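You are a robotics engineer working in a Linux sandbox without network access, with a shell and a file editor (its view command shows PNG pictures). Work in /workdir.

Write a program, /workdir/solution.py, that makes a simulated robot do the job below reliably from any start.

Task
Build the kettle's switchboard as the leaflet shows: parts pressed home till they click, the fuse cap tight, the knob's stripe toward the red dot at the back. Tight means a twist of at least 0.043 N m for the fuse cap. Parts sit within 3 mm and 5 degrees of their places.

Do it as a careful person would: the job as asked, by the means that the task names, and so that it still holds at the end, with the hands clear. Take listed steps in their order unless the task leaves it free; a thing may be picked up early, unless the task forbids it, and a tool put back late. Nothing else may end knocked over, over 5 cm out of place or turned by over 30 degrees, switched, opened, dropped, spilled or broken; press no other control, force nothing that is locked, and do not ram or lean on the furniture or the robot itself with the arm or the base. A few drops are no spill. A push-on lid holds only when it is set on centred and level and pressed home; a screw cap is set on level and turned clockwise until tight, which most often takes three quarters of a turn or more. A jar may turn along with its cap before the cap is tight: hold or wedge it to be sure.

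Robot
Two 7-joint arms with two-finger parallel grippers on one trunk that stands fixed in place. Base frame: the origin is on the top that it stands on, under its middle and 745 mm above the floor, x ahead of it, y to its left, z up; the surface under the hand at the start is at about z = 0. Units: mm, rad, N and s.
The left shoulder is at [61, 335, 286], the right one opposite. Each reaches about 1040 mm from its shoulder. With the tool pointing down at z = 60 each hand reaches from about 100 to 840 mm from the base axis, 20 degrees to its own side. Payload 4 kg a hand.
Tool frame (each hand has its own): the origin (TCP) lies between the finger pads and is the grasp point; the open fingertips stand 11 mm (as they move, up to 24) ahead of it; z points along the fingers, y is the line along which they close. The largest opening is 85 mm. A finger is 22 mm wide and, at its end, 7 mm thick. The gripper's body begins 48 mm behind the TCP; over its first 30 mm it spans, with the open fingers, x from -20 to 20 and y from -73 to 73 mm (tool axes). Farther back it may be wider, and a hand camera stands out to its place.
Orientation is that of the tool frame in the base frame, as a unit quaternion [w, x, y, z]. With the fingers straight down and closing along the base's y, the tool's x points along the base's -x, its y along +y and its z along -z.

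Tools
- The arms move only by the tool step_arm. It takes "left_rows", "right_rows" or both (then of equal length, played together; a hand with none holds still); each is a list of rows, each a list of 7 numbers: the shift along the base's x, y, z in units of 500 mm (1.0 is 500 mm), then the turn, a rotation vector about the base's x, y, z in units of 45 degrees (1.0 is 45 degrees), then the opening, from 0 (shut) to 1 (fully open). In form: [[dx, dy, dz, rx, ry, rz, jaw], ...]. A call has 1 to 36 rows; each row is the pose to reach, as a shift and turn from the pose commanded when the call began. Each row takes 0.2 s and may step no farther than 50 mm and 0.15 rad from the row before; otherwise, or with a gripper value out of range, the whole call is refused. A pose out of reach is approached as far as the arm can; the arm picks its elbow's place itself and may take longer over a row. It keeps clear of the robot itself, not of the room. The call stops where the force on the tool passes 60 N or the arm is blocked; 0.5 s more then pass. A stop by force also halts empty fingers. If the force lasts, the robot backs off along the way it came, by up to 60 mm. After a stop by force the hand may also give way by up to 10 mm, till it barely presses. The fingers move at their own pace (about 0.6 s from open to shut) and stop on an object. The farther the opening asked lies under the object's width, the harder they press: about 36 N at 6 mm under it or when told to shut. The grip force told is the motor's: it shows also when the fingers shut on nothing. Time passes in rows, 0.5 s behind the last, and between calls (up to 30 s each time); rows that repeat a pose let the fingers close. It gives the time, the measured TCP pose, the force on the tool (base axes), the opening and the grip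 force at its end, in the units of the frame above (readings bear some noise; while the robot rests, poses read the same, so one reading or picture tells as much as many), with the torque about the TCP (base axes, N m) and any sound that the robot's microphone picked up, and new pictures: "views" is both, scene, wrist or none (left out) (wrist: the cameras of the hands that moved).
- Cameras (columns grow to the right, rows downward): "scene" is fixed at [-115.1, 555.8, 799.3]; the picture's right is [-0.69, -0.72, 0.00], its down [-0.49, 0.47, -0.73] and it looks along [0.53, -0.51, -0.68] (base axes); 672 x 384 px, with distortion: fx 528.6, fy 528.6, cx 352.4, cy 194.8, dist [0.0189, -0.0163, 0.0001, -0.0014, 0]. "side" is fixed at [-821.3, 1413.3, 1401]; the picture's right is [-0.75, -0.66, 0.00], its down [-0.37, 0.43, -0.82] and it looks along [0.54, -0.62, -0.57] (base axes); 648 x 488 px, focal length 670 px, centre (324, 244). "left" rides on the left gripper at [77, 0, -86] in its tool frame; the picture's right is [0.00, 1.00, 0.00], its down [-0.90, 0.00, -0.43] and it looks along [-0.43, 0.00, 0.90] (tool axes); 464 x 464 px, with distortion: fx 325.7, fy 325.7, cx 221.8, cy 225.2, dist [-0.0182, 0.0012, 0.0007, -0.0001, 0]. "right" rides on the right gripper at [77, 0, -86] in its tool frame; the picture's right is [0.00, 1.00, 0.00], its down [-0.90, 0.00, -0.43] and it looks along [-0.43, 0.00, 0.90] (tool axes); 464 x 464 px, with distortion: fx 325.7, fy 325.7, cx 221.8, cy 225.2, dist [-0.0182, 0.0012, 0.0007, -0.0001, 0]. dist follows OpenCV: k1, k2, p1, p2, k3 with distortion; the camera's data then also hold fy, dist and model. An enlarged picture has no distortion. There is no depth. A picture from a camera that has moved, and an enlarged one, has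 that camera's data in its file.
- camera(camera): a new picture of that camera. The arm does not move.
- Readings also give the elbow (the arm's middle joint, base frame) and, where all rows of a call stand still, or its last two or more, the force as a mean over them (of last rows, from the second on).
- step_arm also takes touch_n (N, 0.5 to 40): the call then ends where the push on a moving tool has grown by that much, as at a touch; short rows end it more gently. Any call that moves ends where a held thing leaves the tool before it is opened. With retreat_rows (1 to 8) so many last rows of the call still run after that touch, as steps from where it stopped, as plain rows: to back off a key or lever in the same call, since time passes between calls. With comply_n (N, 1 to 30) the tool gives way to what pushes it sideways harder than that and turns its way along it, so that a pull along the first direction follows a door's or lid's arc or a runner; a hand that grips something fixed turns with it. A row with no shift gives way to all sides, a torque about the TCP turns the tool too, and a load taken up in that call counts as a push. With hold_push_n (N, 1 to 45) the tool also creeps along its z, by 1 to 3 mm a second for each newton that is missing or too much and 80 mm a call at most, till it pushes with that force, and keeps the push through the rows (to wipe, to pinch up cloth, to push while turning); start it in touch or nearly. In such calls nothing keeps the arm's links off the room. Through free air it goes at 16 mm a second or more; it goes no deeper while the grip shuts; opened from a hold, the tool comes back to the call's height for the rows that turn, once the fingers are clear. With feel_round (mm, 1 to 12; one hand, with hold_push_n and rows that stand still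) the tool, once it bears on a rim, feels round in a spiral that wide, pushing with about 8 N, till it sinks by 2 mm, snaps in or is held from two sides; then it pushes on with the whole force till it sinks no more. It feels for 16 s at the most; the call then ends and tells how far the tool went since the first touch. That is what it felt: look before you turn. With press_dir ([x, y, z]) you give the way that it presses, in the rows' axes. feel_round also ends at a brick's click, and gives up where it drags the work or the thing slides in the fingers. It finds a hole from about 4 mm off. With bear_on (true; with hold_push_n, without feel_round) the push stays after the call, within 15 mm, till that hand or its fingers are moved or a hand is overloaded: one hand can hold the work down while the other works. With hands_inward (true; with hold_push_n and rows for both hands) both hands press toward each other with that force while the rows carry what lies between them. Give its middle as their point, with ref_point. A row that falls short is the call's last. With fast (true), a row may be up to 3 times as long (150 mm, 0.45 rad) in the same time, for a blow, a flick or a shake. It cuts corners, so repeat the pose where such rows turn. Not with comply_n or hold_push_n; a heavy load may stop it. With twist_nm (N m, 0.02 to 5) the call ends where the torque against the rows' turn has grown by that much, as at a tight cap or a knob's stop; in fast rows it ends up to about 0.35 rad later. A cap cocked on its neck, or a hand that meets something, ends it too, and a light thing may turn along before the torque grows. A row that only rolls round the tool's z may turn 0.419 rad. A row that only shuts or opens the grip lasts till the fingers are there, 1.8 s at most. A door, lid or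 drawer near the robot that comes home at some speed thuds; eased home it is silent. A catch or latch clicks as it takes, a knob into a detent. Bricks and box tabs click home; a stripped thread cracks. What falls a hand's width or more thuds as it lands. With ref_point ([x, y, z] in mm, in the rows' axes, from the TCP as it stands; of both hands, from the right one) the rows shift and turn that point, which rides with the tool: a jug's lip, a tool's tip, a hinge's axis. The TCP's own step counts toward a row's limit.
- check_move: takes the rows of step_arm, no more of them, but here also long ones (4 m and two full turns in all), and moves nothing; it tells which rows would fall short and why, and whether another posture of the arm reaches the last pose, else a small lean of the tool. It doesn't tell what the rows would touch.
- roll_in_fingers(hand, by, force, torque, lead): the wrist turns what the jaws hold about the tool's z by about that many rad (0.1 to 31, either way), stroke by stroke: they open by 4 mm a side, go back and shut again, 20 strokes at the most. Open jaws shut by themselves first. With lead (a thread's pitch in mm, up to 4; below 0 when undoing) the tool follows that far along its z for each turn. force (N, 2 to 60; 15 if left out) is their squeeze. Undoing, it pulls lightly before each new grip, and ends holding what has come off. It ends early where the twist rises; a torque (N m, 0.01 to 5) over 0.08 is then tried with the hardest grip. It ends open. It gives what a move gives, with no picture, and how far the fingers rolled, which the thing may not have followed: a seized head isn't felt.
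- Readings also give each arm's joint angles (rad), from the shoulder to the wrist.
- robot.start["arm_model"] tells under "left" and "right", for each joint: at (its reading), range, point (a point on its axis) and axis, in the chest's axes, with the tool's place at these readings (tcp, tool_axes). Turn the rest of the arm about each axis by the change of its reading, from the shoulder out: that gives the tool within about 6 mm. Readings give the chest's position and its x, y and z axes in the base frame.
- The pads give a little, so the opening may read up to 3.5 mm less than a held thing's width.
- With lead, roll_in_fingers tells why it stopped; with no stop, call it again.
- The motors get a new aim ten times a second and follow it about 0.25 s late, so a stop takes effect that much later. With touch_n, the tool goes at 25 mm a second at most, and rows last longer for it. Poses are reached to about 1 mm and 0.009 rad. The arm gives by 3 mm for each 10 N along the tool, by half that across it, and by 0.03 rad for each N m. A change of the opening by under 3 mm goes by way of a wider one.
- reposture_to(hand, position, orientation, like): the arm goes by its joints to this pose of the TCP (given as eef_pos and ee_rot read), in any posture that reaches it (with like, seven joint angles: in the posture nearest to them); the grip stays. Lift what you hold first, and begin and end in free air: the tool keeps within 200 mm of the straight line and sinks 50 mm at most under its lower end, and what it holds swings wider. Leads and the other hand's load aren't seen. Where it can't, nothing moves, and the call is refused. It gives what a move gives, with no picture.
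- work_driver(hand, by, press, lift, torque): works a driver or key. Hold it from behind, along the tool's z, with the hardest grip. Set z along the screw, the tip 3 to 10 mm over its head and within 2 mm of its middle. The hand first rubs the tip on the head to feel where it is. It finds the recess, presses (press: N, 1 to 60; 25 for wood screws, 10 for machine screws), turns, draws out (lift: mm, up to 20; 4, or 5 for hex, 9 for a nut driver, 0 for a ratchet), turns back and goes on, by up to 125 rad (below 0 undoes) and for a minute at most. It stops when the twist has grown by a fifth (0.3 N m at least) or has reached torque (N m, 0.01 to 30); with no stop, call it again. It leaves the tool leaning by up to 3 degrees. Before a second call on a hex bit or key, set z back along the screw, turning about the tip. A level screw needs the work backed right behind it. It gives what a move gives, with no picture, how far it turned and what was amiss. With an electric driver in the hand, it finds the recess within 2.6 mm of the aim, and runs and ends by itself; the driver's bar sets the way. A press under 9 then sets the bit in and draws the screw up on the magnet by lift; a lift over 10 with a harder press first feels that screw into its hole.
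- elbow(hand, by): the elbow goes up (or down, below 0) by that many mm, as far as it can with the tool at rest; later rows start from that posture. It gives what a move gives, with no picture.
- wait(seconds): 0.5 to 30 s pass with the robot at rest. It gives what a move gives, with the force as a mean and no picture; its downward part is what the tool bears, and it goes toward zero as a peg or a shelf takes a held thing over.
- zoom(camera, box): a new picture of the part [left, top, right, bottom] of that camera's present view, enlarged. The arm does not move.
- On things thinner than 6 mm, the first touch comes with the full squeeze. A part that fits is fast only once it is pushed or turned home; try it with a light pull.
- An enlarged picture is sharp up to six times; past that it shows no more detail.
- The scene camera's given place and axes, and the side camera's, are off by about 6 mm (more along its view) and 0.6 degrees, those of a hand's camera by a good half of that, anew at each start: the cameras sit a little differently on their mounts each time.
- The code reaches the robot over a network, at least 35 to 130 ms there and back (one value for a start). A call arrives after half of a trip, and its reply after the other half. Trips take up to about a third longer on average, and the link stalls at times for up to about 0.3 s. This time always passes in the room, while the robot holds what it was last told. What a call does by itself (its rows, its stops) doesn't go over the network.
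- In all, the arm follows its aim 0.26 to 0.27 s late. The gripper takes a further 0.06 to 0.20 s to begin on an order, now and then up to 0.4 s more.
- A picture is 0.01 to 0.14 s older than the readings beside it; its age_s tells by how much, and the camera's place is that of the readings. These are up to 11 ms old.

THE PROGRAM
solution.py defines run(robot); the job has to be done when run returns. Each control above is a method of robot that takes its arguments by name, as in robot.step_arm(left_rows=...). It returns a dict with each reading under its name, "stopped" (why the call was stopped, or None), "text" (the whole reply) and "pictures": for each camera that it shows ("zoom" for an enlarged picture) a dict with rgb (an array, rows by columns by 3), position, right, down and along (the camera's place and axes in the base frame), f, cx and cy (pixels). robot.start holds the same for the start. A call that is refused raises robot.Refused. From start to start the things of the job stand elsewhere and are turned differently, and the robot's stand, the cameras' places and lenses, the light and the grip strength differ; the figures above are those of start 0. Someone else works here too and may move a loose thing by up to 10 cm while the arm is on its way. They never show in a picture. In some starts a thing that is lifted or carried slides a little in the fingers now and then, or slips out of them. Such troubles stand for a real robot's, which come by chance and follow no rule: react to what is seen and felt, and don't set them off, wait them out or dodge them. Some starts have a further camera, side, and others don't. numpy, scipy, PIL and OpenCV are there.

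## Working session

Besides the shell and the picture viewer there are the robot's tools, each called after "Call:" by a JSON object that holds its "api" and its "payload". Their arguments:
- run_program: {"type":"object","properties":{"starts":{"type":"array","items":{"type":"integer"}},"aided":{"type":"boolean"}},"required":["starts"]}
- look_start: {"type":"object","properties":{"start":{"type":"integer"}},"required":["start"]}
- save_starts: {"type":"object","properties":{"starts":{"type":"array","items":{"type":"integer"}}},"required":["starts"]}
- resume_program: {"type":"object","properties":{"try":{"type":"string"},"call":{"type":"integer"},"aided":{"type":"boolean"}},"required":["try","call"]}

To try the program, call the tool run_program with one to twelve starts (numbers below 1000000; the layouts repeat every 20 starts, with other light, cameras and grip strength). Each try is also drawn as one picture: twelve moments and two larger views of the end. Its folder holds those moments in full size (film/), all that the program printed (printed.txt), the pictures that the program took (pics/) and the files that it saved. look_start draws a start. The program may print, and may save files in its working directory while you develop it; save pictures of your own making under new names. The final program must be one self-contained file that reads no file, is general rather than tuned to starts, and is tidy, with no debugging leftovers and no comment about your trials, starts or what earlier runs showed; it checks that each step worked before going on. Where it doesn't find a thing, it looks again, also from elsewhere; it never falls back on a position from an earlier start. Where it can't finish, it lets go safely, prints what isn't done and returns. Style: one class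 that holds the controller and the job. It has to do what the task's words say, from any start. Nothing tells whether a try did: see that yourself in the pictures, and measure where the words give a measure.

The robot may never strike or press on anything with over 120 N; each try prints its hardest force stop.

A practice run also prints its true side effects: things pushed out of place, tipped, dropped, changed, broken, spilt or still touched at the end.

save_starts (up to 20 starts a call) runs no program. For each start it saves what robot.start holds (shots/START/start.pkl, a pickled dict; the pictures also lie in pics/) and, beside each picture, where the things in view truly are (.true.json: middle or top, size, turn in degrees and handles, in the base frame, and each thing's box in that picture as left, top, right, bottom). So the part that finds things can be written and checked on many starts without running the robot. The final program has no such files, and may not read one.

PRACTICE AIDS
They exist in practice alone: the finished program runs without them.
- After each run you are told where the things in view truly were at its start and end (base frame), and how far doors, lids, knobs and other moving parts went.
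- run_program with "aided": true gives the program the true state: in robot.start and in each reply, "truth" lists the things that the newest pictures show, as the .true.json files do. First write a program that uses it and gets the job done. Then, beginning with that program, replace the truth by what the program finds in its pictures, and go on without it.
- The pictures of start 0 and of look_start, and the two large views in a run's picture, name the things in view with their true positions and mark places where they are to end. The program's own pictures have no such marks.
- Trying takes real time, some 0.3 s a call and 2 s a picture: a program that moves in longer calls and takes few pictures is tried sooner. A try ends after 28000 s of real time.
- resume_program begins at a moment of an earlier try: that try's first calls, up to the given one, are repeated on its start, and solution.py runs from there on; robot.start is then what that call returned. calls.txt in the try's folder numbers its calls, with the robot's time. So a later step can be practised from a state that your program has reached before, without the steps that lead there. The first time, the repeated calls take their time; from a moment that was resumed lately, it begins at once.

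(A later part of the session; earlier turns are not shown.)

```bash
cd /workdir && cat src/c2_find.py
```

```text
# ---------------------------------------------------------------- finding things by their colours and edges

# colour: share, then the means and the spreads of log red / green, log green / blue and log brightness, against the mat's
PALETTE = {
    "black": ((.35, .28, -.14, -.15, .03, .04, .35), (.25, .09, .07, -1.45, .1, .08, .3),
              (.2, .5, .32, -1.15, .08, .13, .28),
              (.2, .28, -.01, -1.05, .08, .07, .4)),
    "white": ((.7, .28, -.13, .95, .03, .04, .16), (.15, .29, -.07, .65, .03, .04, .2),
              (.15, .3, 0, .05, .07, .07, .45)),
    "grey": ((.8, .255, -.16, .5, .025, .035, .2), (.2, .26, -.05, -.35, .08, .07, .4)),
    "red": ((.4, 1.37, -.03, -.14, .12, .05, .2), (.3, 1.05, -.12, .27, .15, .04, .2),
            (.2, 1.4, .14, -.75, .25, .1, .25),
            (.1, .65, -.16, .65, .2, .04, .2)),
    "orange": ((.4, .78, .64, .17, .06, .17, .3), (.4, .85, 1.17, 0, .05, .33, .3), (.15, .64, .25, .55, .07, .14, .15),
               (.05, .4, -.1, .9, .1, .1, .15)),
    "green": ((.45, -.11, .32, .2, .04, .06, .22), (.35, -.09, .4, -.26, .09, .07, .25),
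              (.2, 0, .2, .36, .07, .08, .28)),
    "steel": ((.5, .31, 0, 0, .05, .06, .35), (.4, .29, -.08, .5, .04, .05, .35), (.1, .15, 0, .1, .08, .05, .3)),
    "gold": ((.45, .43, .38, .43, .025, .08, .18), (.25, .39, .22, .6, .025, .09, .18),
             (.2, .42, .53, -.5, .07, .15, .25),
             (.1, .31, .03, .7, .05, .2, .4)),
    "brown": ((.4, .65, .4, -.7, .04, .09, .33), (.35, .59, .23, -.4, .05, .08, .25),
              (.25, .48, .03, .06, .06, .08, .26)),
    "mat": ((.85, 0, 0, 0, .03, .03, .18), (.15, .01, .03, -.42, .035, .035, .2)),
    "wood": ((.45, .49, .25, .33, .03, .05, .16), (.35, .46, .19, .52, .03, .06, .16),
             (.15, .52, .3, .05, .035, .045, .24),
             (.05, .53, .32, -.35, .04, .05, .2), (.04, .15, .08, .05, .08, .04, .25),
             (.04, .33, .15, .15, .08, .05, .3))}
SHADES = (np.arange(-0.4, 1.9, 0.02), np.arange(-0.5, 1.7, 0.025), np.arange(-2.0, 1.5, 0.1))
VIEW_DIRECTIONS = spread_directions(150)
ORIENTATIONS = np.array([turn(EZ, yaw) @ leaning(up, EZ) for up in (EZ, -EZ, EX, -EX, EY, -EY, *spread_directions(60))
                         for yaw in range(0, 360, 18)])


def colour_table():
    """How well each colour explains each shade, from 0 to 1; and how surely the shade is that of a part."""
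    density = np.zeros((len(COLOURS), *map(len, SHADES)), np.float32)
    for colour, lumps in PALETTE.items():
        for share, *lump in lumps:
            bells = [np.exp(-0.5 * ((axis - mean) / spread) ** 2) / spread
                     for axis, mean, spread in zip(SHADES, lump, lump[3:])]
            density[COLOURS.index(colour)] += share * np.einsum("i,j,k->ijk", *bells)
    density = density.reshape(len(COLOURS), -1)
    parts, ground = density[:COLOURS.index("gold")].max(0), density[COLOURS.index("mat"):].max(0)
    fits = (density + 0.01) / (density + 0.03 + np.maximum(0.03 * density.max(0), 0.4 * (ground - density)))
    mat, wood = fits[COLOURS.index("mat")].copy(), fits[COLOURS.index("wood")]
    fits[COLOURS.index("mat")], fits[COLOURS.index("print")] = (1 + mat - wood) / 2, 0.8 - 0.8 * np.maximum(mat, wood)
    fits[COLOURS.index("any")] = 0.6
    return fits, parts / (parts + 3 * ground + 0.1)


FITS, FOREGROUND = colour_table()


def mat_colour(view):
    pixels = view.tone[view.robot_depth > 500]
    red, green, blue = pixels.T
    pixels = pixels[(green > 1.04 * red) & (green > 1.1 * blue) & (green > 25)]
    return np.median(pixels, 0) if len(pixels) > 8000 else None


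def read_shades(view, mat):
    logs = np.log(view.tone + 6) - np.log(mat + 6).astype(np.float32)
    features = (logs[..., 0] - logs[..., 1], logs[..., 1] - logs[..., 2], logs.mean(2))
    view.shade = np.ravel_multi_index([np.round((feature - axis[0]) / (axis[1] - axis[0])).astype(int)
                                       for feature, axis in zip(features, SHADES)], [*map(len, SHADES)],
                                      mode="clip").astype(np.int32)
    view.unexplained, view.slants = view.robot_depth > 5000, None


def edge_nearness(view):
    """For each of six slants how near each pixel is to an edge of that slant, from 0 to 255."""
    if view.slants is None:
        coarse = min(1.0, 1.8 * view.T[2, 3] / view.f)
        root = np.sqrt(cv2.resize(view.tone, None, fx=coarse, fy=coarse, interpolation=cv2.INTER_AREA) + 6)
        right, down = cv2.Sobel(root, -1, 1, 0), cv2.Sobel(root, -1, 0, 1)
        slopes = [np.linalg.norm(right * np.cos(a) + down * np.sin(a), axis=2)
                  for a in np.arange(6, dtype=np.float32) * np.pi / 6]
        sharp = [np.maximum(0, slopes[k - 3] - 1.5 * slopes[k]) ** 2 for k in range(6)]
        view.slants = np.uint8([cv2.resize(cv2.GaussianBlur(255 * s / (s + 4), (0, 0), 1.2), view.size) for s in sharp])
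    return view.slants


def silhouette(view, points, grow):
    """The pixels that a convex solid, grown by so many mm, covers."""
    mask = np.zeros(view.shade.shape, np.uint8)
    pixels, depth = project(view, points)
    hull = cv2.convexHull(np.clip(np.round(pixels), -2e4, 2e4).astype(np.int32))
    cv2.fillConvexPoly(mask, hull, 1)
    cv2.polylines(mask, [hull], True, 1, int(np.clip(2 * grow * view.f / np.median(depth), 1, 80)))
    return mask > 0


def explain(view, things, grow=2.5):
    """Mark the pixels that the robot and the known things (by name: shape and pose) account for."""
    view.unexplained = view.robot_depth > 5000
    for name, (shape, T) in things.items():
        if in_picture(view, project(view, apply(T, shape.points))[0], -60).any() or name in ("case", "leaflet"):
            pieces = {"leaflet": [(LEAFLET_ROOM, "any")],
                      "board": [piece for piece in shape.solids if piece[1] == "any"],
                      "case": shape.solids + [(points, "any") for points, _, _ in shape.marks]}.get(name, shape.solids)
            for points, colour in pieces:
                covered = silhouette(view, apply(T, points), grow)
                if name == "case" and colour != "any":
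                    covered[covered] = FITS[COLOURS.index(colour)][view.shade[covered]] > 0.2
                view.unexplained &= ~covered


def find_spots(view, board, level=20.0):
    """Patches in a part's colours that nothing known explains: their place, size and area in each colour."""
    scale = view.f / np.linalg.norm(on_level(view, view.size / 2, level) - view.T[:3, 3])
    brush = np.ones((max(3, 2 * int(1.5 * scale) + 1),) * 2, np.uint8)
    mask = ((FOREGROUND[view.shade] > 0.5) & view.unexplained).astype(np.uint8)
    mask = cv2.morphologyEx(cv2.morphologyEx(mask, cv2.MORPH_OPEN, brush), cv2.MORPH_CLOSE, brush)
    count, labels = cv2.connectedComponents(mask)
    rim = cv2.dilate(np.pad(view.robot_depth < 5000, 1, constant_values=True).astype(np.uint8), brush)[1:-1, 1:-1]
    spots = []
    for label in range(1, count):
        rows, columns = np.nonzero(labels == label)
        places = on_level(view, np.c_[columns, rows], level)
        middle = on_level(view, (columns.mean(), rows.mean()), level)
        pixel_area = (project(view, middle)[1] / view.f) ** 2
        size = 2 * np.linalg.norm(places - middle, axis=1).max()
        on_board = apply(inverse(board), middle)[:2]
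        if len(rows) * pixel_area > 50 and size < 190 and (TABLE_TOP[0] < on_board).all() and (on_board < TABLE_TOP[1]).all():
            areas = (FITS[:, view.shade[rows, columns]] > 0.6).sum(1) * pixel_area
            spots.append(SimpleNamespace(point=middle, size=size, view=view, area=len(rows) * pixel_area, areas=areas,
                                         ray=unit(middle - view.T[:3, 3]), whole=not rim[rows, columns].any()))
    return spots


def height_map(things):
    """The height of whatever lies under a place, in cells of 3 mm."""
    heights = np.zeros((500, 700), np.float32)
    solids = [apply(T, points) for name, (shape, T) in things.items() if name != "leaflet"
              for points, _ in shape.solids]
    for points in sorted(solids, key=lambda points: points[:, 2].max()):
        hull = cv2.convexHull(np.round(points[:, 1::-1] / 3 + (350, 100)).astype(np.int32))
        cv2.fillConvexPoly(heights, hull, float(points[:, 2].max()))
    return heights


def height_under(heights, points):
    cells = np.clip(np.round(points[..., :2] / 3 + (100, 350)).astype(int), 0, np.array(heights.shape) - 1)
    return heights[cells[..., 0], cells[..., 1]]


def lift_needed(shape, poses, heights):
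    """How far each of the poses has to rise to rest on what lies under it."""
    points = np.vstack([shape.corners[::1 + len(shape.corners) // 40], shape.skin[::1 + len(shape.skin) // 60]])
    world = points @ poses[:, :3, :3].transpose(0, 2, 1) + poses[:, None, :3, 3]
    return (height_under(heights, world) - world[..., 2]).max(1)


def facing(shape, poses, view):
    """The poses in the camera's axes, and for each the direction from which the camera sees the shape."""
    if shape.skin_shown is None:
        eyes = shape.middle + 400 * VIEW_DIRECTIONS
        shape.skin_shown = np.array([~hidden(shape.skin, eye, shape.planes) for eye in eyes])
        shape.edges_shown = np.array([np.bincount(*facing_edges(shape, eye), len(shape.points)) for eye in eyes])
    local = (inverse(view.T) @ poses).astype(np.float32)
    return local, unit(-np.einsum("nij,ni->nj", local[:, :3, :3], local[:, :3, 3]) - shape.middle)


def sighted(view, local, points, weights):
    """For rows of poses and weighted points: pose and point numbers, places, pixel rows and columns, and weights."""
    which, index = np.nonzero(weights)
    places = (points.astype(np.float32) @ local[:, :3, :3].transpose(0, 2, 1) + local[:, None, :3, 3])[which, index]
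    column, row = (np.float32(view.centre + 0.5) + view.f * places[:, :2] / np.maximum(places[:, 2:], 1)).astype(int).T
    inside = (column >= 0) & (column < view.size[0]) & (row >= 0) & (row < view.size[1])
    row, column = row * inside, column * inside
    return which, index, places, row, column, weights[which, index] * (inside & view.unexplained[row, column])


def colour_scores(shape, poses, views, samples):
    """For each pose the area that shows the right colour less the area that does not, and the area looked at."""
    step = max(1, len(shape.skin) // (2 * samples))
    score, looked_at = np.zeros((2, len(poses)))
    for view in views:
        local, towards = facing(shape, poses, view)
        weights = np.maximum(0, towards @ shape.normals[::step].T) * shape.skin_shown[:, ::step][(towards @ VIEW_DIRECTIONS.T).argmax(1)]
        which, index, places, row, column, area = sighted(view, local, shape.skin[::step],
                                                          weights * shape.area[::step] * step)
        area *= (view.T[2, 3] / np.maximum(places[:, 2], 50)) ** 2
        score += np.bincount(which, area * (2 * FITS[shape.colour[::step][index], view.shade[row, column]] - 1),
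                             len(poses))
        looked_at += np.bincount(which, area, len(poses))
    return score, looked_at


def rough_scores(shape, poses, views, samples):
    """For each pose how well colours and edges fit."""
    if len(poses) > 600:
        return np.concatenate([rough_scores(shape, half, views, samples) for half in np.array_split(poses, 2)])
    step = max(1, len(shape.points) // (4 * samples))
    score = colour_scores(shape, poses, views, samples)[0]
    for view in views:
        local, towards = facing(shape, poses, view)
        weights = (shape.edges_shown * shape.length)[:, ::step][(towards @ VIEW_DIRECTIONS.T).argmax(1)] * step
        which, index, places, row, column, length = sighted(view, local, shape.points[::step], weights)
        along = (shape.tangents[::step].astype(np.float32) @ local[:, :3, :3].transpose(0, 2, 1))[which, index]
        right, down = (along[:, :2] - places[:, :2] * along[:, 2:] / np.maximum(places[:, 2:], 1)).T
        nearness = edge_nearness(view)[np.round(np.arctan2(down, right) * 6 / np.pi).astype(int) % 6, row, column]
        score += np.bincount(which, length * np.hypot(right, down) * 14 * (nearness / 255 - 0.15), len(poses))
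    return score


def climb(shape, poses, views, steps, settle, samples):
    """Shake the poses by the given (keep, tries, turn, shift) steps and keep for each what scores best."""
    random = np.random.default_rng(0)
    scores = rough_scores(shape, poses, views, samples)
    for keep, tries, turn_by, shift_by in steps:
        poses = poses[np.argsort(-scores)[:keep]]
        shaken = np.repeat(poses, tries, 0)
        noise = random.normal(size=(len(shaken), 6)) * np.r_[np.radians(turn_by), shift_by]
        noise[::tries] = 0
        middles = shaken[:, :3, :3] @ shape.middle + shaken[:, :3, 3] + noise[:, 3:]
        shaken[:, :3, :3] = Rotation.from_rotvec(noise[:, :3]).as_matrix() @ shaken[:, :3, :3]
        shaken[:, :3, 3] = middles - shaken[:, :3, :3] @ shape.middle
        shaken = settle(shaken)
        table = rough_scores(shape, shaken, views, samples).reshape(-1, tries)
        poses, scores = shaken[np.arange(len(table)) * tries + table.argmax(1)], table.max(1)
    return poses[np.argsort(-scores)]


def find_level(shape, guess, spread, views, screens=()):
    """A large thing that stands level within (mm, mm, degrees) of a guess: its pose and how well its edges fit."""
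    offsets = np.random.default_rng(0).uniform(-1, 1, (600, 3)) * spread
    poses = np.array([guess] + [shift(x, y) @ guess @ turn(EZ, yaw) for x, y, yaw in offsets])
    steps = [(keep, 12, (0, 0, size / 4), (size, size, 0))
             for keep, size in ((20, 16), (10, 10), (6, 6), (4, 4), (3, 3), (3, 2))]
    poses = climb(shape, poses, views, steps, lambda poses: poses, 1000)
    return best_fit(shape, [*poses[1:], *around(poses[0], 6)], views, (12, 7, 4, 3, 2, 1.5), LEVEL, screens)


def surroundings(things):
    """What a part may rest on and hide behind."""
    screens = [moved_planes(T, shape.planes[1:] if shape is BOARD else shape.planes) for shape, T in things.values()]
    return SimpleNamespace(heights=height_map(things), screens=sum(screens, []))


def judge(part, T, views, scene):
    """How well a part in this pose agrees with the views. The fuse, all glass and mirror, has no colour to go by."""
    colour, area = (float(value[0]) for value in colour_scores(part.shape, T[None], views, 1000))
    support, length = edge_support(part.shape, T, views, 0.5, scene.screens)
    share = 0.35 if part is FUSE else colour / (area + 1e-6)
    return SimpleNamespace(part=part, T=T, support=support, colour=share, score=colour + 12 * length * (support - 0.2),
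                           plausible=support > max(0.36, 0.9 - share) and length > 0.6 * part.shape.size.max())


def follow_stripe(part, T, views, screens):
    """The pose of a part, for the knob turned about its axis to where the stripe's own edges point."""
    if part is not KNOB:
        return T
    stripe = fit_pose(STRIPE, T, views, (1.2, 0.8, 0.6, 0.4, 0.4), LEVEL, screens, T[:3, :3])
    return pose(stripe[:3, :3], T[:3, 3]) if edge_support(STRIPE, stripe, views, 0.3, screens)[0] > 0.6 else T


def lookalikes(part, T):
    """Poses in which the part has much the same outline."""
    turns = [turn(EZ, angle) for angle in (range(0, 360, 20) if part.is_round else (0, 90, 180, 270))]
    if part.folds != 1:
        turns = turns[:1 if part.is_round else 2]
    if part.shape.solids[-1][1] == "black":
        turns += [turn(EY, 180) @ R for R in turns]
    return [T @ about(part.shape.middle, R) for R in turns]


def lay_frame(T, heights):
    """The pose in which the frame, laid down at T, comes to rest on what is under it."""
    flat, sole = shift(*T[:2, 3]) @ turn(EZ, heading(T)), FRAME.shape.points[FRAME.shape.points[:, 2] < 0.1]
    under = height_under(heights, apply(flat, sole))
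    z, along, across = linprog((1, 0, 0), -np.c_[np.ones(len(sole)), sole[:, :2]], -under, bounds=(None, None)).x
    return shift(z=z) @ flat @ leaning(EZ, unit((-along, -across, 1)))


def refine_frame(T, views, scene, reaches, doubt=0.8):
    """Fit the frame's edges as it rests on what is under it, unless a free fit is much the better."""
    laid = fit_pose(FRAME.shape, lay_frame(T, scene.heights), views, reaches[:3], LEVEL, scene.screens)
    laid = judge(FRAME, fit_pose(FRAME.shape, lay_frame(laid, scene.heights), views, reaches[2:], LEVEL,
                                 scene.screens), views, scene)
    free = best_of(judge(FRAME, fit_pose(FRAME.shape, guess, views, reaches, RESTING, scene.screens), views, scene)
                   for guess in (T, laid.T))
    return laid if laid.score > doubt * free.score else free


def refine(part, T, views, scene, reaches=(4, 2.5, 1.5, 1, 0.7)):
    """Fit a lying or standing part's edges; one that stands about upright is set right on what is under it."""
    if part is FRAME:
        return refine_frame(T, views, scene, reaches)
    found = judge(part, fit_pose(part.shape, T, views, reaches, RESTING, scene.screens), views, scene)
    standing = found.T if tilt(found.T) < 14 else T
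    if tilt(standing) < 14:
        middle = apply(standing, part.shape.middle)
        upright = about(middle, leaning(standing[:3, 2], EZ)) @ standing
        lifts = [*height_under(scene.heights, middle + ring(10, 0, sides=4)) - upright[2, 3],
                 *lift_needed(part.shape, upright[None], scene.heights), *[T[2, 3] - upright[2, 3]] * (tilt(T) < 0.01)]
        lift, ray = min(lifts, key=abs), middle - views[0].T[:3, 3]
        if abs(lift) < 7:
            upright = shift(*ray * lift / min(ray[2], -50)) @ upright
            level = judge(part, fit_pose(part.shape, upright, views, reaches[1:], LEVEL, scene.screens), views, scene)
            if level.score > (0.75 if tilt(found.T) < 7 else 0.94) * found.score:
                return level
    return found


def group_spots(spots):
    """For each thing the two or three clearest patches that show it from different places."""
    groups = []
    for spot in sorted(spots, key=lambda spot: (not spot.whole, -spot.area)):
        group = min(groups, key=lambda group: np.linalg.norm(group[0].point - spot.point), default=None)
        if group is None or np.linalg.norm(group[0].point - spot.point) > max(20, 0.45 * group[0].size):
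            groups.append([spot])
        elif spot.whole == group[0].whole and all(gap(spot.view.T, other.view.T)[0] > 20 for other in group):
            group.append(spot)
    return [group[:3] for group in groups]


def rough_poses(part, spots, heights):
    """Poses in which the part's colours cover the patches well, no two leaning alike, and the best score."""
    shape, views = part.shape, [spot.view for spot in spots[:2]]
    ups = ORIENTATIONS[:, 2, :3]
    poses = ORIENTATIONS[(part.folds == 1) | ((ups[:, 0] > -0.01) & ((np.abs(ups[:, 1]) < 0.3) | (not part.is_round)))].copy()

    def settle(poses):
        poses[:, 2, 3] += lift_needed(shape, poses, heights)
        return poses

    poses[:, :3, 3] = spots[0].point - poses[:, :3, :3] @ shape.middle
    poses[:, :3, 3] += lift_needed(shape, poses, heights)[:, None] * spots[0].ray / spots[0].ray[2]
    wide = max(4.0, (spots[0].size - np.linalg.norm(shape.size)) / 2)
    steps = [(120, 6, 4, wide), (60, 8, 5, 3), (30, 12, 4, 2), (16, 16, 3, 1.2), (8, 24, 2, 0.7)]
    free = climb(shape, settle(poses), views, [(keep, tries, (a, a, a), (d, d, 0)) for keep, tries, a, d in steps],
                 settle, 100)
    standing = climb(shape, poses[:20], views,
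                     [(keep // 4, 2 * tries, (0, 0, a), (d, d, 0)) for keep, tries, a, d in steps], settle, 100)
    guesses = []
    for T in free:
        if len(guesses) < 3 and all(angle_between(T[2, :3], other[2, :3]) > 15 for other in guesses):
            guesses.append(T)
    guesses = np.array([*guesses, standing[0]])
    scores = rough_scores(shape, guesses, views, 200)
    return guesses[scores > 0.7 * scores.max()], scores.max()


def best_of(fits):
    return max(fits, key=lambda fit: fit.score)


def best_lookalike(found, views, scene):
    part = found.part
    poses = sorted(lookalikes(part, found.T)[1:], key=lambda T: -judge(part, T, views, scene).score)[:2]
    return best_of([found, *(refine(part, T, views, scene, (3, 2, 1.2, 0.7)) for T in poses)])


def same_footprint(first, second):
    return first is not second and np.allclose(first.shape.size[:2], second.shape.size[:2], atol=7)


def line_up(found, views, scene):
    """Copies of the views, each shifted by the few mm that make it agree with the others about a part's place."""
    places = [best_fit(found.part.shape, around(found.T, 2), [view], (4, 2.5, 1.5, 1), SLIDING, scene.screens)[0]
              for view in views]
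    return [SimpleNamespace(**{**vars(view), "T": shift(*(found.T - T)[:3, 3]) @ view.T})
            for view, T in zip(views, places)]


def recognise(names, spots, scene):
    """For each of the named parts that these patches could be, its best fit."""
    views = [spot.view for spot in spots]
    rough = {name: rough_poses(PARTS[name], spots, scene.heights) for name in names if could_be(PARTS[name], spots)}
    enough = max([0.2 * spots[0].area, *(0.6 * score for _, score in rough.values())])
    fits = {name: best_of(refine(PARTS[name], T, views, scene) for T in guesses)
            for name, (guesses, score) in rough.items() if score > enough}
    if fits and len(views) > 1:
        views = line_up(best_of(fits.values()), views, scene)
        fits = {name: best_of(refine(fit.part, T, views, scene) for T in (fit.T, *rough[name][0]))
                for name, fit in fits.items()}
    leader = fits and best_of(fits.values())
    for name, fit in fits.items():
        if same_footprint(fit.part, leader.part):
            fit = best_of([fit, refine(fit.part, leader.T, views, scene)])
        fits[name] = best_lookalike(fit, views, scene)
    return fits


def could_be(part, spots):
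    """Whether the patches show enough of the part's main colour."""
    colour = "green" if part.name == "night light" else part.shape.solids[-1 if part.is_round else 1][1]
    return any(spot.areas[COLOURS.index(colour)] > min(0.15 * spot.area, 200) for spot in spots)


def identify(names, spots, scene, is_credible):
    """Share the named parts out among the patches: the fits that are credible, by name."""
    fits = [recognise(names, group, scene) for group in group_spots(spots)]
    scores = np.array([[fit[name].score if name in fit and is_credible(fit[name]) else 0 for name in names]
                       for fit in fits])
    pairs = zip(*linear_sum_assignment(scores, maximize=True)) if fits else ()
    return {names[k]: fits[i][names[k]] for i, k in pairs if scores[i, k] > 0.8 * scores[i].max()}


def find_frame(near, views, scene):
    """The cover frame, wherever it lies around a place."""
    def settle(poses):
        poses[:, 2, 3] += lift_needed(FRAME.shape, poses, scene.heights)
        return poses

    offsets = np.random.default_rng(0).uniform(-1, 1, (4000, 3)) * (150, 150, 90)
    poses = np.array([near] + [shift(x, y) @ near @ turn(EZ, yaw) for x, y, yaw in offsets])
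    steps = [(keep, 12, (size / 3, size / 3, size / 3), (size, size, 0))
             for keep, size in ((80, 12), (40, 8), (20, 5), (10, 3), (5, 2))]
    poses = climb(FRAME.shape, settle(poses), views, steps, settle, 200)
    found = best_of(refine_frame(T, views, scene, (8, 5, 3, 2, 1.2), 0.5) for T in (near, *poses[:3]))
    return refine_frame(found.T, views, scene, (5, 3, 2, 1.5, 1.2), 0.5)


def find_on_case(part, case, views, scene):
    """The best fit of a part that lies anywhere on top of the case."""
    guesses = []
    for x in range(-120, 121, 30):
        point, size = apply(case, (x, 0, 15)), np.linalg.norm(part.shape.size) + 24
        spots = [SimpleNamespace(point=point, size=size, view=view, ray=unit(point - view.T[:3, 3])) for view in views]
        guesses += list(rough_poses(part, spots, scene.heights)[0])
    guesses = np.array(guesses)[np.argsort(-rough_scores(part.shape, np.array(guesses), views, 200))[:8]]
    return best_lookalike(best_of(refine(part, T, views, scene) for T in guesses), views, scene)


def fit_in_hand(held, tool, views, screens):
    """The pose of a held part, and whether it has slid or swung between the finger pads."""
    shape, pad = held.part.shape, np.array([0, 0, tip_depth(held.width) - 4])

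    def slipped(along, down, angle):
        return tool @ about(pad, shift(along, 0, down) @ turn(EY, angle)) @ held.T

    def fit(guess, reaches, swing, slide, sink):
        stiffness = (8, swing, 0.2 if held.part.is_round else 8, slide, 0.02, sink)
        T = fit_pose(shape, guess, views, reaches, stiffness, screens, tool[:3, :3])
        slip = inverse(tool) @ T @ inverse(held.T)
        along, _, down = apply(slip, pad) - pad
        doubt = 0.012 * abs(along) + 0.005 * max(down, -4 * down) + 0.2 * abs(rotvec(slip)[1])
        return SimpleNamespace(T=T, score=edge_support(shape, T, views, 0.4, screens, upright=0.3)[0] - doubt)

    far = np.array([slipped(*slip)
                    for slip in itertools.product(range(-10, 11, 2), range(-4, 13, 2), range(-30, 31, 5))])
    guesses = [*far[np.argsort(-rough_scores(shape, far, views, 150))[:2]],
               *(slipped(0, down, angle) for down in (0, 2.5, 5, 7.5) for angle in (-5, 0, 5))]
    firm = fit(tool @ held.T, (2, 1.2, 0.8, 0.6, 0.5), *((8, 0.02, 3) if held.sure else (0.5, 0.02, 0.7)))
    loose = best_of(fit(guess, (1.5, 1, 0.7, 0.5), 0.3, 0.3, 0.1) for guess in guesses)
    has_slipped = loose.score > firm.score + 0.06
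    return follow_stripe(held.part, loose.T if has_slipped else firm.T, views, screens), has_slipped
```

```bash
cd /workdir && cat src/y3_plan.py src/e_grasps.py
```

```text
    # ------------------------------------------------------------ choosing a hand and a grip

    def free_spots(self, part, near):
        """A few flat places with room around them, within easy reach and not far from a point."""
        heights = height_map(self.things(but=[part.name]))
        spots = np.array([(x, y, 0.0) for x in range(200, 500, 12) for y in range(-400, 360, 12)])
        levels = height_under(heights, spots[:, None] + ring(66, 0, sides=12))
        spots[:, 2] = levels[:, 0]
        tall = [(planes, corners)
                for planes, corners in self.obstacles(but=[part.name]) if corners[:, 2].max() > BOARD_TOP + 1]
        room = clearance(np.c_[spots + 10 * EZ, np.full(len(spots), 35)][:, None], tall)
        merit = room - 0.03 * np.linalg.norm(spots - near,
                                             axis=1) - 0.3 * np.maximum(0, spots[:, 0] - self.leaflet[0, 3] + 130)
        chosen = []
        for i in np.argsort(-merit):
            if len(chosen) < 4 and room[i] > 3 and np.ptp(levels[i]) < 1 and all(np.linalg.norm(spots[i] - spot) > 90
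                                                                                 for spot in chosen):
                chosen.append(spots[i])
        return chosen

    def destinations(self, part, T):
        """Where a part that lies at T may be taken: its seat, or a place for a new grip."""
        goals = [SimpleNamespace(T=shift(z=part.release) @ self.case @ seat, seat=seat, cost=0, weight=2.5,
                                 steepest=20 if part.stand is None else 50) for seat in seats(part)]
        solids, room_to_right = self.obstacles(but=[part.name]), {}
        rests = [(self.board @ FRAME_REST @ seat, 3) for seat in seats(FRAME)]
        for place, cost in rests if part is FRAME else resting_places(part, T, self.free_spots(part, T[:3, 3])):
            tools = righting_tools(part, place)
            key = (*np.round(tools[0, :2, 3] / 30), *np.round(place[:3, 2], 1))
            if key not in room_to_right:
                room_to_right[key] = tilt(place) < 45 or clearance(carried(tools, PALM), solids,
                                                                   self.trunk_spheres()).max() > 22
            if room_to_right[key]:
                goals.append(SimpleNamespace(T=shift(z=0.6) @ place, seat=None, cost=cost, weight=0.6,
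                                             steepest=STEEPEST))
        return goals

    def reach(self, hand, tool, solids):
        """For either bend of the wrist the easiest posture in which an arm backs off from work at a tool pose, and its cost."""
        arm, bystander, found = self.arms[hand], self.parked_spheres[other_hand(hand)], {}
        if clearance(carried([tool, tool @ shift(z=-BACK_OFF), shift(z=120) @ tool], PALM), (), bystander).min() > 30:
            for posture, cost in best_postures(arm, tool)[:5]:
                Q = None if bend(posture) in found else track(arm, [shift(z=30) @ tool, tool @ shift(z=-BACK_OFF)],
                                                              posture)
                if Q is not None and self.room_for_links(hand, np.vstack([posture, Q]), solids, bystander).min() > 12:
                    found[bend(posture)] = Q[-1], cost
        return found

    def best_move(self, part, T, destinations):
        """The hand, the grip and the destination that bring a part on from T at the least cost; None if there are none."""
        solids, trunk = self.obstacles(but=[part.name]), self.trunk_spheres() + (0, 0, 0, BODY_MARGIN)
        options, postures = [], {}
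        for hold in holds_for(part, T):
            hold.spheres = working_spheres(hold.width)
            hold.costs += cramp(T @ hold.tools, hold.spheres, solids,
                                trunk) + 0.6 * (slant(T @ hold.tools[0]) / 45) ** 2
            for goal in destinations if np.isfinite(hold.costs).any() else ():
                lean = slant(goal.T @ hold.tools[0])
                if lean < goal.steepest and (goal.seat is None or not hold.is_makeshift):
                    options.append((hold.costs.min() + goal.cost + goal.weight * (lean / 45) ** 2, hold, goal))

        def postures_for(hand, tool):
            key = (hand, *np.round(tool[:3, :3] * 20).flat, *np.round(tool[:3, 3] / 12))
            if key not in postures:
                postures[key] = self.reach(hand, tool, solids)
            return postures[key]

        best = SimpleNamespace(cost=np.inf)
        for least, hold, goal in sorted(options, key=lambda option: option[0]):
            if least > best.cost - 0.3:
                break
            costs = least - hold.costs.min() + hold.costs + cramp(goal.T @ hold.tools, hold.spheres, solids, trunk)
            grasp = hold.tools[costs.argmin()]
            for hand in HANDS:
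                cost = costs.min() + 0.1 * self.is_parked(hand) + 1.5 * sum(
                    failed == hand and np.less(gap(tool, T @ grasp), (40, 25)).all() for failed, tool in self.failures)
                for side, (first, strain) in postures_for(hand, T @ grasp).items() if cost < best.cost else ():
                    if cost + strain < best.cost and side in postures_for(hand, goal.T @ grasp):
                        second, further = postures_for(hand, goal.T @ grasp)[side]
                        total = cost + strain + further + 0.04 * np.abs(first - second).sum()
                        if total < best.cost:
                            best = SimpleNamespace(cost=total, part=part, hand=hand, grasp=grasp, width=hold.width,
                                                   goal=goal,
                                                   first_posture=first, second_posture=second)
        if np.isinf(best.cost):
            return None
        best.spare = next((spare for spare in (18, 14, 10)
                           if cramp((T @ best.grasp)[None], working_spheres(best.width, spare + 4),
                                                                   solids, trunk)[0] < np.inf), SPARE)
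        return best

    def plan(self, part, to_seat=True):
        """The best move for a loose part that does not lay it down where it cannot be righted from."""
        T = self.loose[part.name]
        goals = [goal for goal in self.destinations(part, T) if to_seat or goal.seat is None]
        moves = [self.best_move(part, T, goals)]
        while moves[-1] and len(moves) < 12:
            place = moves[-1].goal.T
            onward = [goal
                      for goal in self.destinations(part, place) if steps_to_upright(goal.T) < steps_to_upright(place)]
            if not steps_to_upright(place) or self.best_move(part, place, onward):
                return moves[-1]
            goals = [goal
                     for goal in goals if beside(goal.T, place) > 45 or angle_between(goal.T[:3, 2], place[:3, 2]) > 20]
            moves.append(self.best_move(part, T, goals))
        return moves[0]

    def plan_room(self, part):
        """A plan that takes a neighbour away from a part that no hand gets at."""
        points = apply(self.loose[part.name], part.shape.points)
        gaps = {name: np.linalg.norm(points - apply(T, PARTS[name].shape.middle), axis=1).min()
                for name, T in self.loose.items() if name not in (part.name, FRAME.name, FUSE.name)}
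        for name in sorted(gaps, key=gaps.get):
            plan = gaps[name] < 65 and self.plan(PARTS[name], to_seat=False)
            if plan:
                return plan
        self.refuted[part.name].append(self.loose[part.name])
        self.forget(part.name)
        raise RuntimeError("no hand can get at it")
# ---------------------------------------------------------------- ways to hold a part

BACK_OFF, LEAST_ROOM, BODY_MARGIN, STEEPEST, SPARE = 45.0, 1.2, 13.0, 70.0, 7.0


def slant(tool):
    """How far a tool leans from straight down, in degrees."""
    return 180 - tilt(tool)


def gripping_faces(part, T):
    """Where the fingers can close on a part at T: the pose between two faces, their distance and sides, and if it is a makeshift."""
    (low, high), size, corners = part.band, part.shape.size, part.shape.corners
    lying = part.is_round and 30 < tilt(T) < 150
    for azimuth in np.arange(0, 360, 30 if part.is_round else 90) + lying * np.degrees(np.arctan2(T[2, 1], T[2, 0])):
        width, breadth = size[:2] if azimuth % 180 else size[1::-1]
        yield turn(EZ, azimuth) @ shift(z=(low + high) / 2), width, (6 if part.is_round else breadth, high - low), False
    for side in (-1, 1):
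        if part is FRAME:
            for azimuth in (0, 180):
                yield turn(EZ, azimuth) @ shift(0, side * 25.3, high / 2), 9.4, (size[0], high), True
        else:
            top = np.ptp(corners[corners[:, 2] > size[2] - 3.5, :2], axis=0)
            yield shift(z=size[2] / 2) @ turn(EX, side * 90), size[2], top, True


def holds_for(part, T):
    """For each direction from which the fingers can take a part at T: tool poses in the part's axes and their costs."""
    slides, depths = np.array([*itertools.product((40,) if part is FRAME else (0, -7, 7), np.arange(4, 20, 1.5))]).T
    for between, width, (breadth, height), is_makeshift in gripping_faces(part, T):
        face = np.array([(x, 0, z) for x in np.arange(0.5, breadth) - breadth / 2
                         for z in np.arange(0.5, height) - height / 2])
        for lean in (0,) if part is FRAME else range(-180, 180, 15):
            direction = turn(EY, lean) @ DOWN
            if width > 70 or slant(T @ between @ direction) > STEEPEST:
                continue
            x, _, z = (face @ direction[:3, :3]).T
            tips = z.min() - 0.5 + depths
            covered = ((np.abs(x - slides[:, None]) <= 11) & (z < tips[:, None] - 1)).sum(1)
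            costs = np.where(covered > 12, -0.5 * np.log(covered / 200 + 1e-6),
                             np.inf) + 0.015 * np.abs(slides - slides[0])
            tools = [between @ direction @ shift(slide, 0, tip - tip_depth(width)) for slide, tip in zip(slides, tips)]
            yield SimpleNamespace(width=width, costs=costs + 3 * is_makeshift, tools=np.array(tools),
                                  is_makeshift=is_makeshift)


def working_spheres(width, spare=SPARE):
    """The hand, both shut on a thing and opened a little, with more of a margin around its body."""
    spheres = np.vstack([hand_spheres(width), hand_spheres(width + spare)[:-len(PALM)]])
    spheres[:, 3] += np.clip(-spheres[:, 2] / 14, 0, 7)
    return spheres


def cramp(tools, spheres, solids, others):
    """A cost for each tool pose by how little room the hand has there and on its way out."""
    room = clearance(carried(tools, spheres), solids, others)
    fine = room > LEAST_ROOM
    if fine.any():
        way_out = tools[fine, None] @ np.array([shift(z=-BACK_OFF * share) for share in (0.3, 0.6, 1)])
        room[fine] = np.minimum(room[fine], clearance(carried(way_out, spheres), solids, others).min(1))
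    return np.where(room > LEAST_ROOM, 1 / (np.abs(room) + 1), np.inf)


def steps_to_upright(T):
    return int(tilt(T) > 45) + int(tilt(T) > 112)


def set_on(part, spot, turned):
    """The pose of a part that rests, turned so, on a spot."""
    corners = part.shape.corners @ turned[:3, :3].T
    return pose(turned[:3, :3], spot - [*(turned[:2, :3] @ part.shape.middle), corners[:, 2].min()])


def righting_tools(part, T):
    """The two poses, half way between level and upright, in which a hand would take a lying part to stand it up."""
    middle, yaw = apply(T, part.shape.middle), np.degrees(np.arctan2(T[1, 2], T[0, 2]))
    return np.array([upright_tool(*middle + 22 * unit(T[:3, 2] + EZ), yaw, 45) @ turn(EZ, roll) for roll in (0, 180)])


def resting_places(part, T, spots):
    """Poses in which a part that lies at T can be set down for a new grip, with what the detour costs."""
    ups = [EX, -EX, -EZ] + [EY, -EY] * (not part.is_round) + [EZ] * (part.stand is None)
    if part.is_round:
        ups[:2] = unit(ring(2, 0, sides=12) @ turn(EZ, -np.degrees(np.arctan2(T[2, 1], T[2, 0])))[:3, :3])
    for (rank, spot), up, yaw in itertools.product(enumerate(spots), ups, range(0, 360, 45)):
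        place = set_on(part, spot, turn(EZ, yaw) @ leaning(up, EZ))
        steps = steps_to_upright(place)
        if up @ T[2, :3] > -0.3 or steps == 0:
            awkward = steps * 0.5 * abs(place[0, 2]) + 0.3 * abs(up[1]) * (part.stand is None and not part.is_round)
            yield place, 1.5 * (1 + steps) + 4 * (steps >= steps_to_upright(T)) + 0.15 * rank + awkward
```

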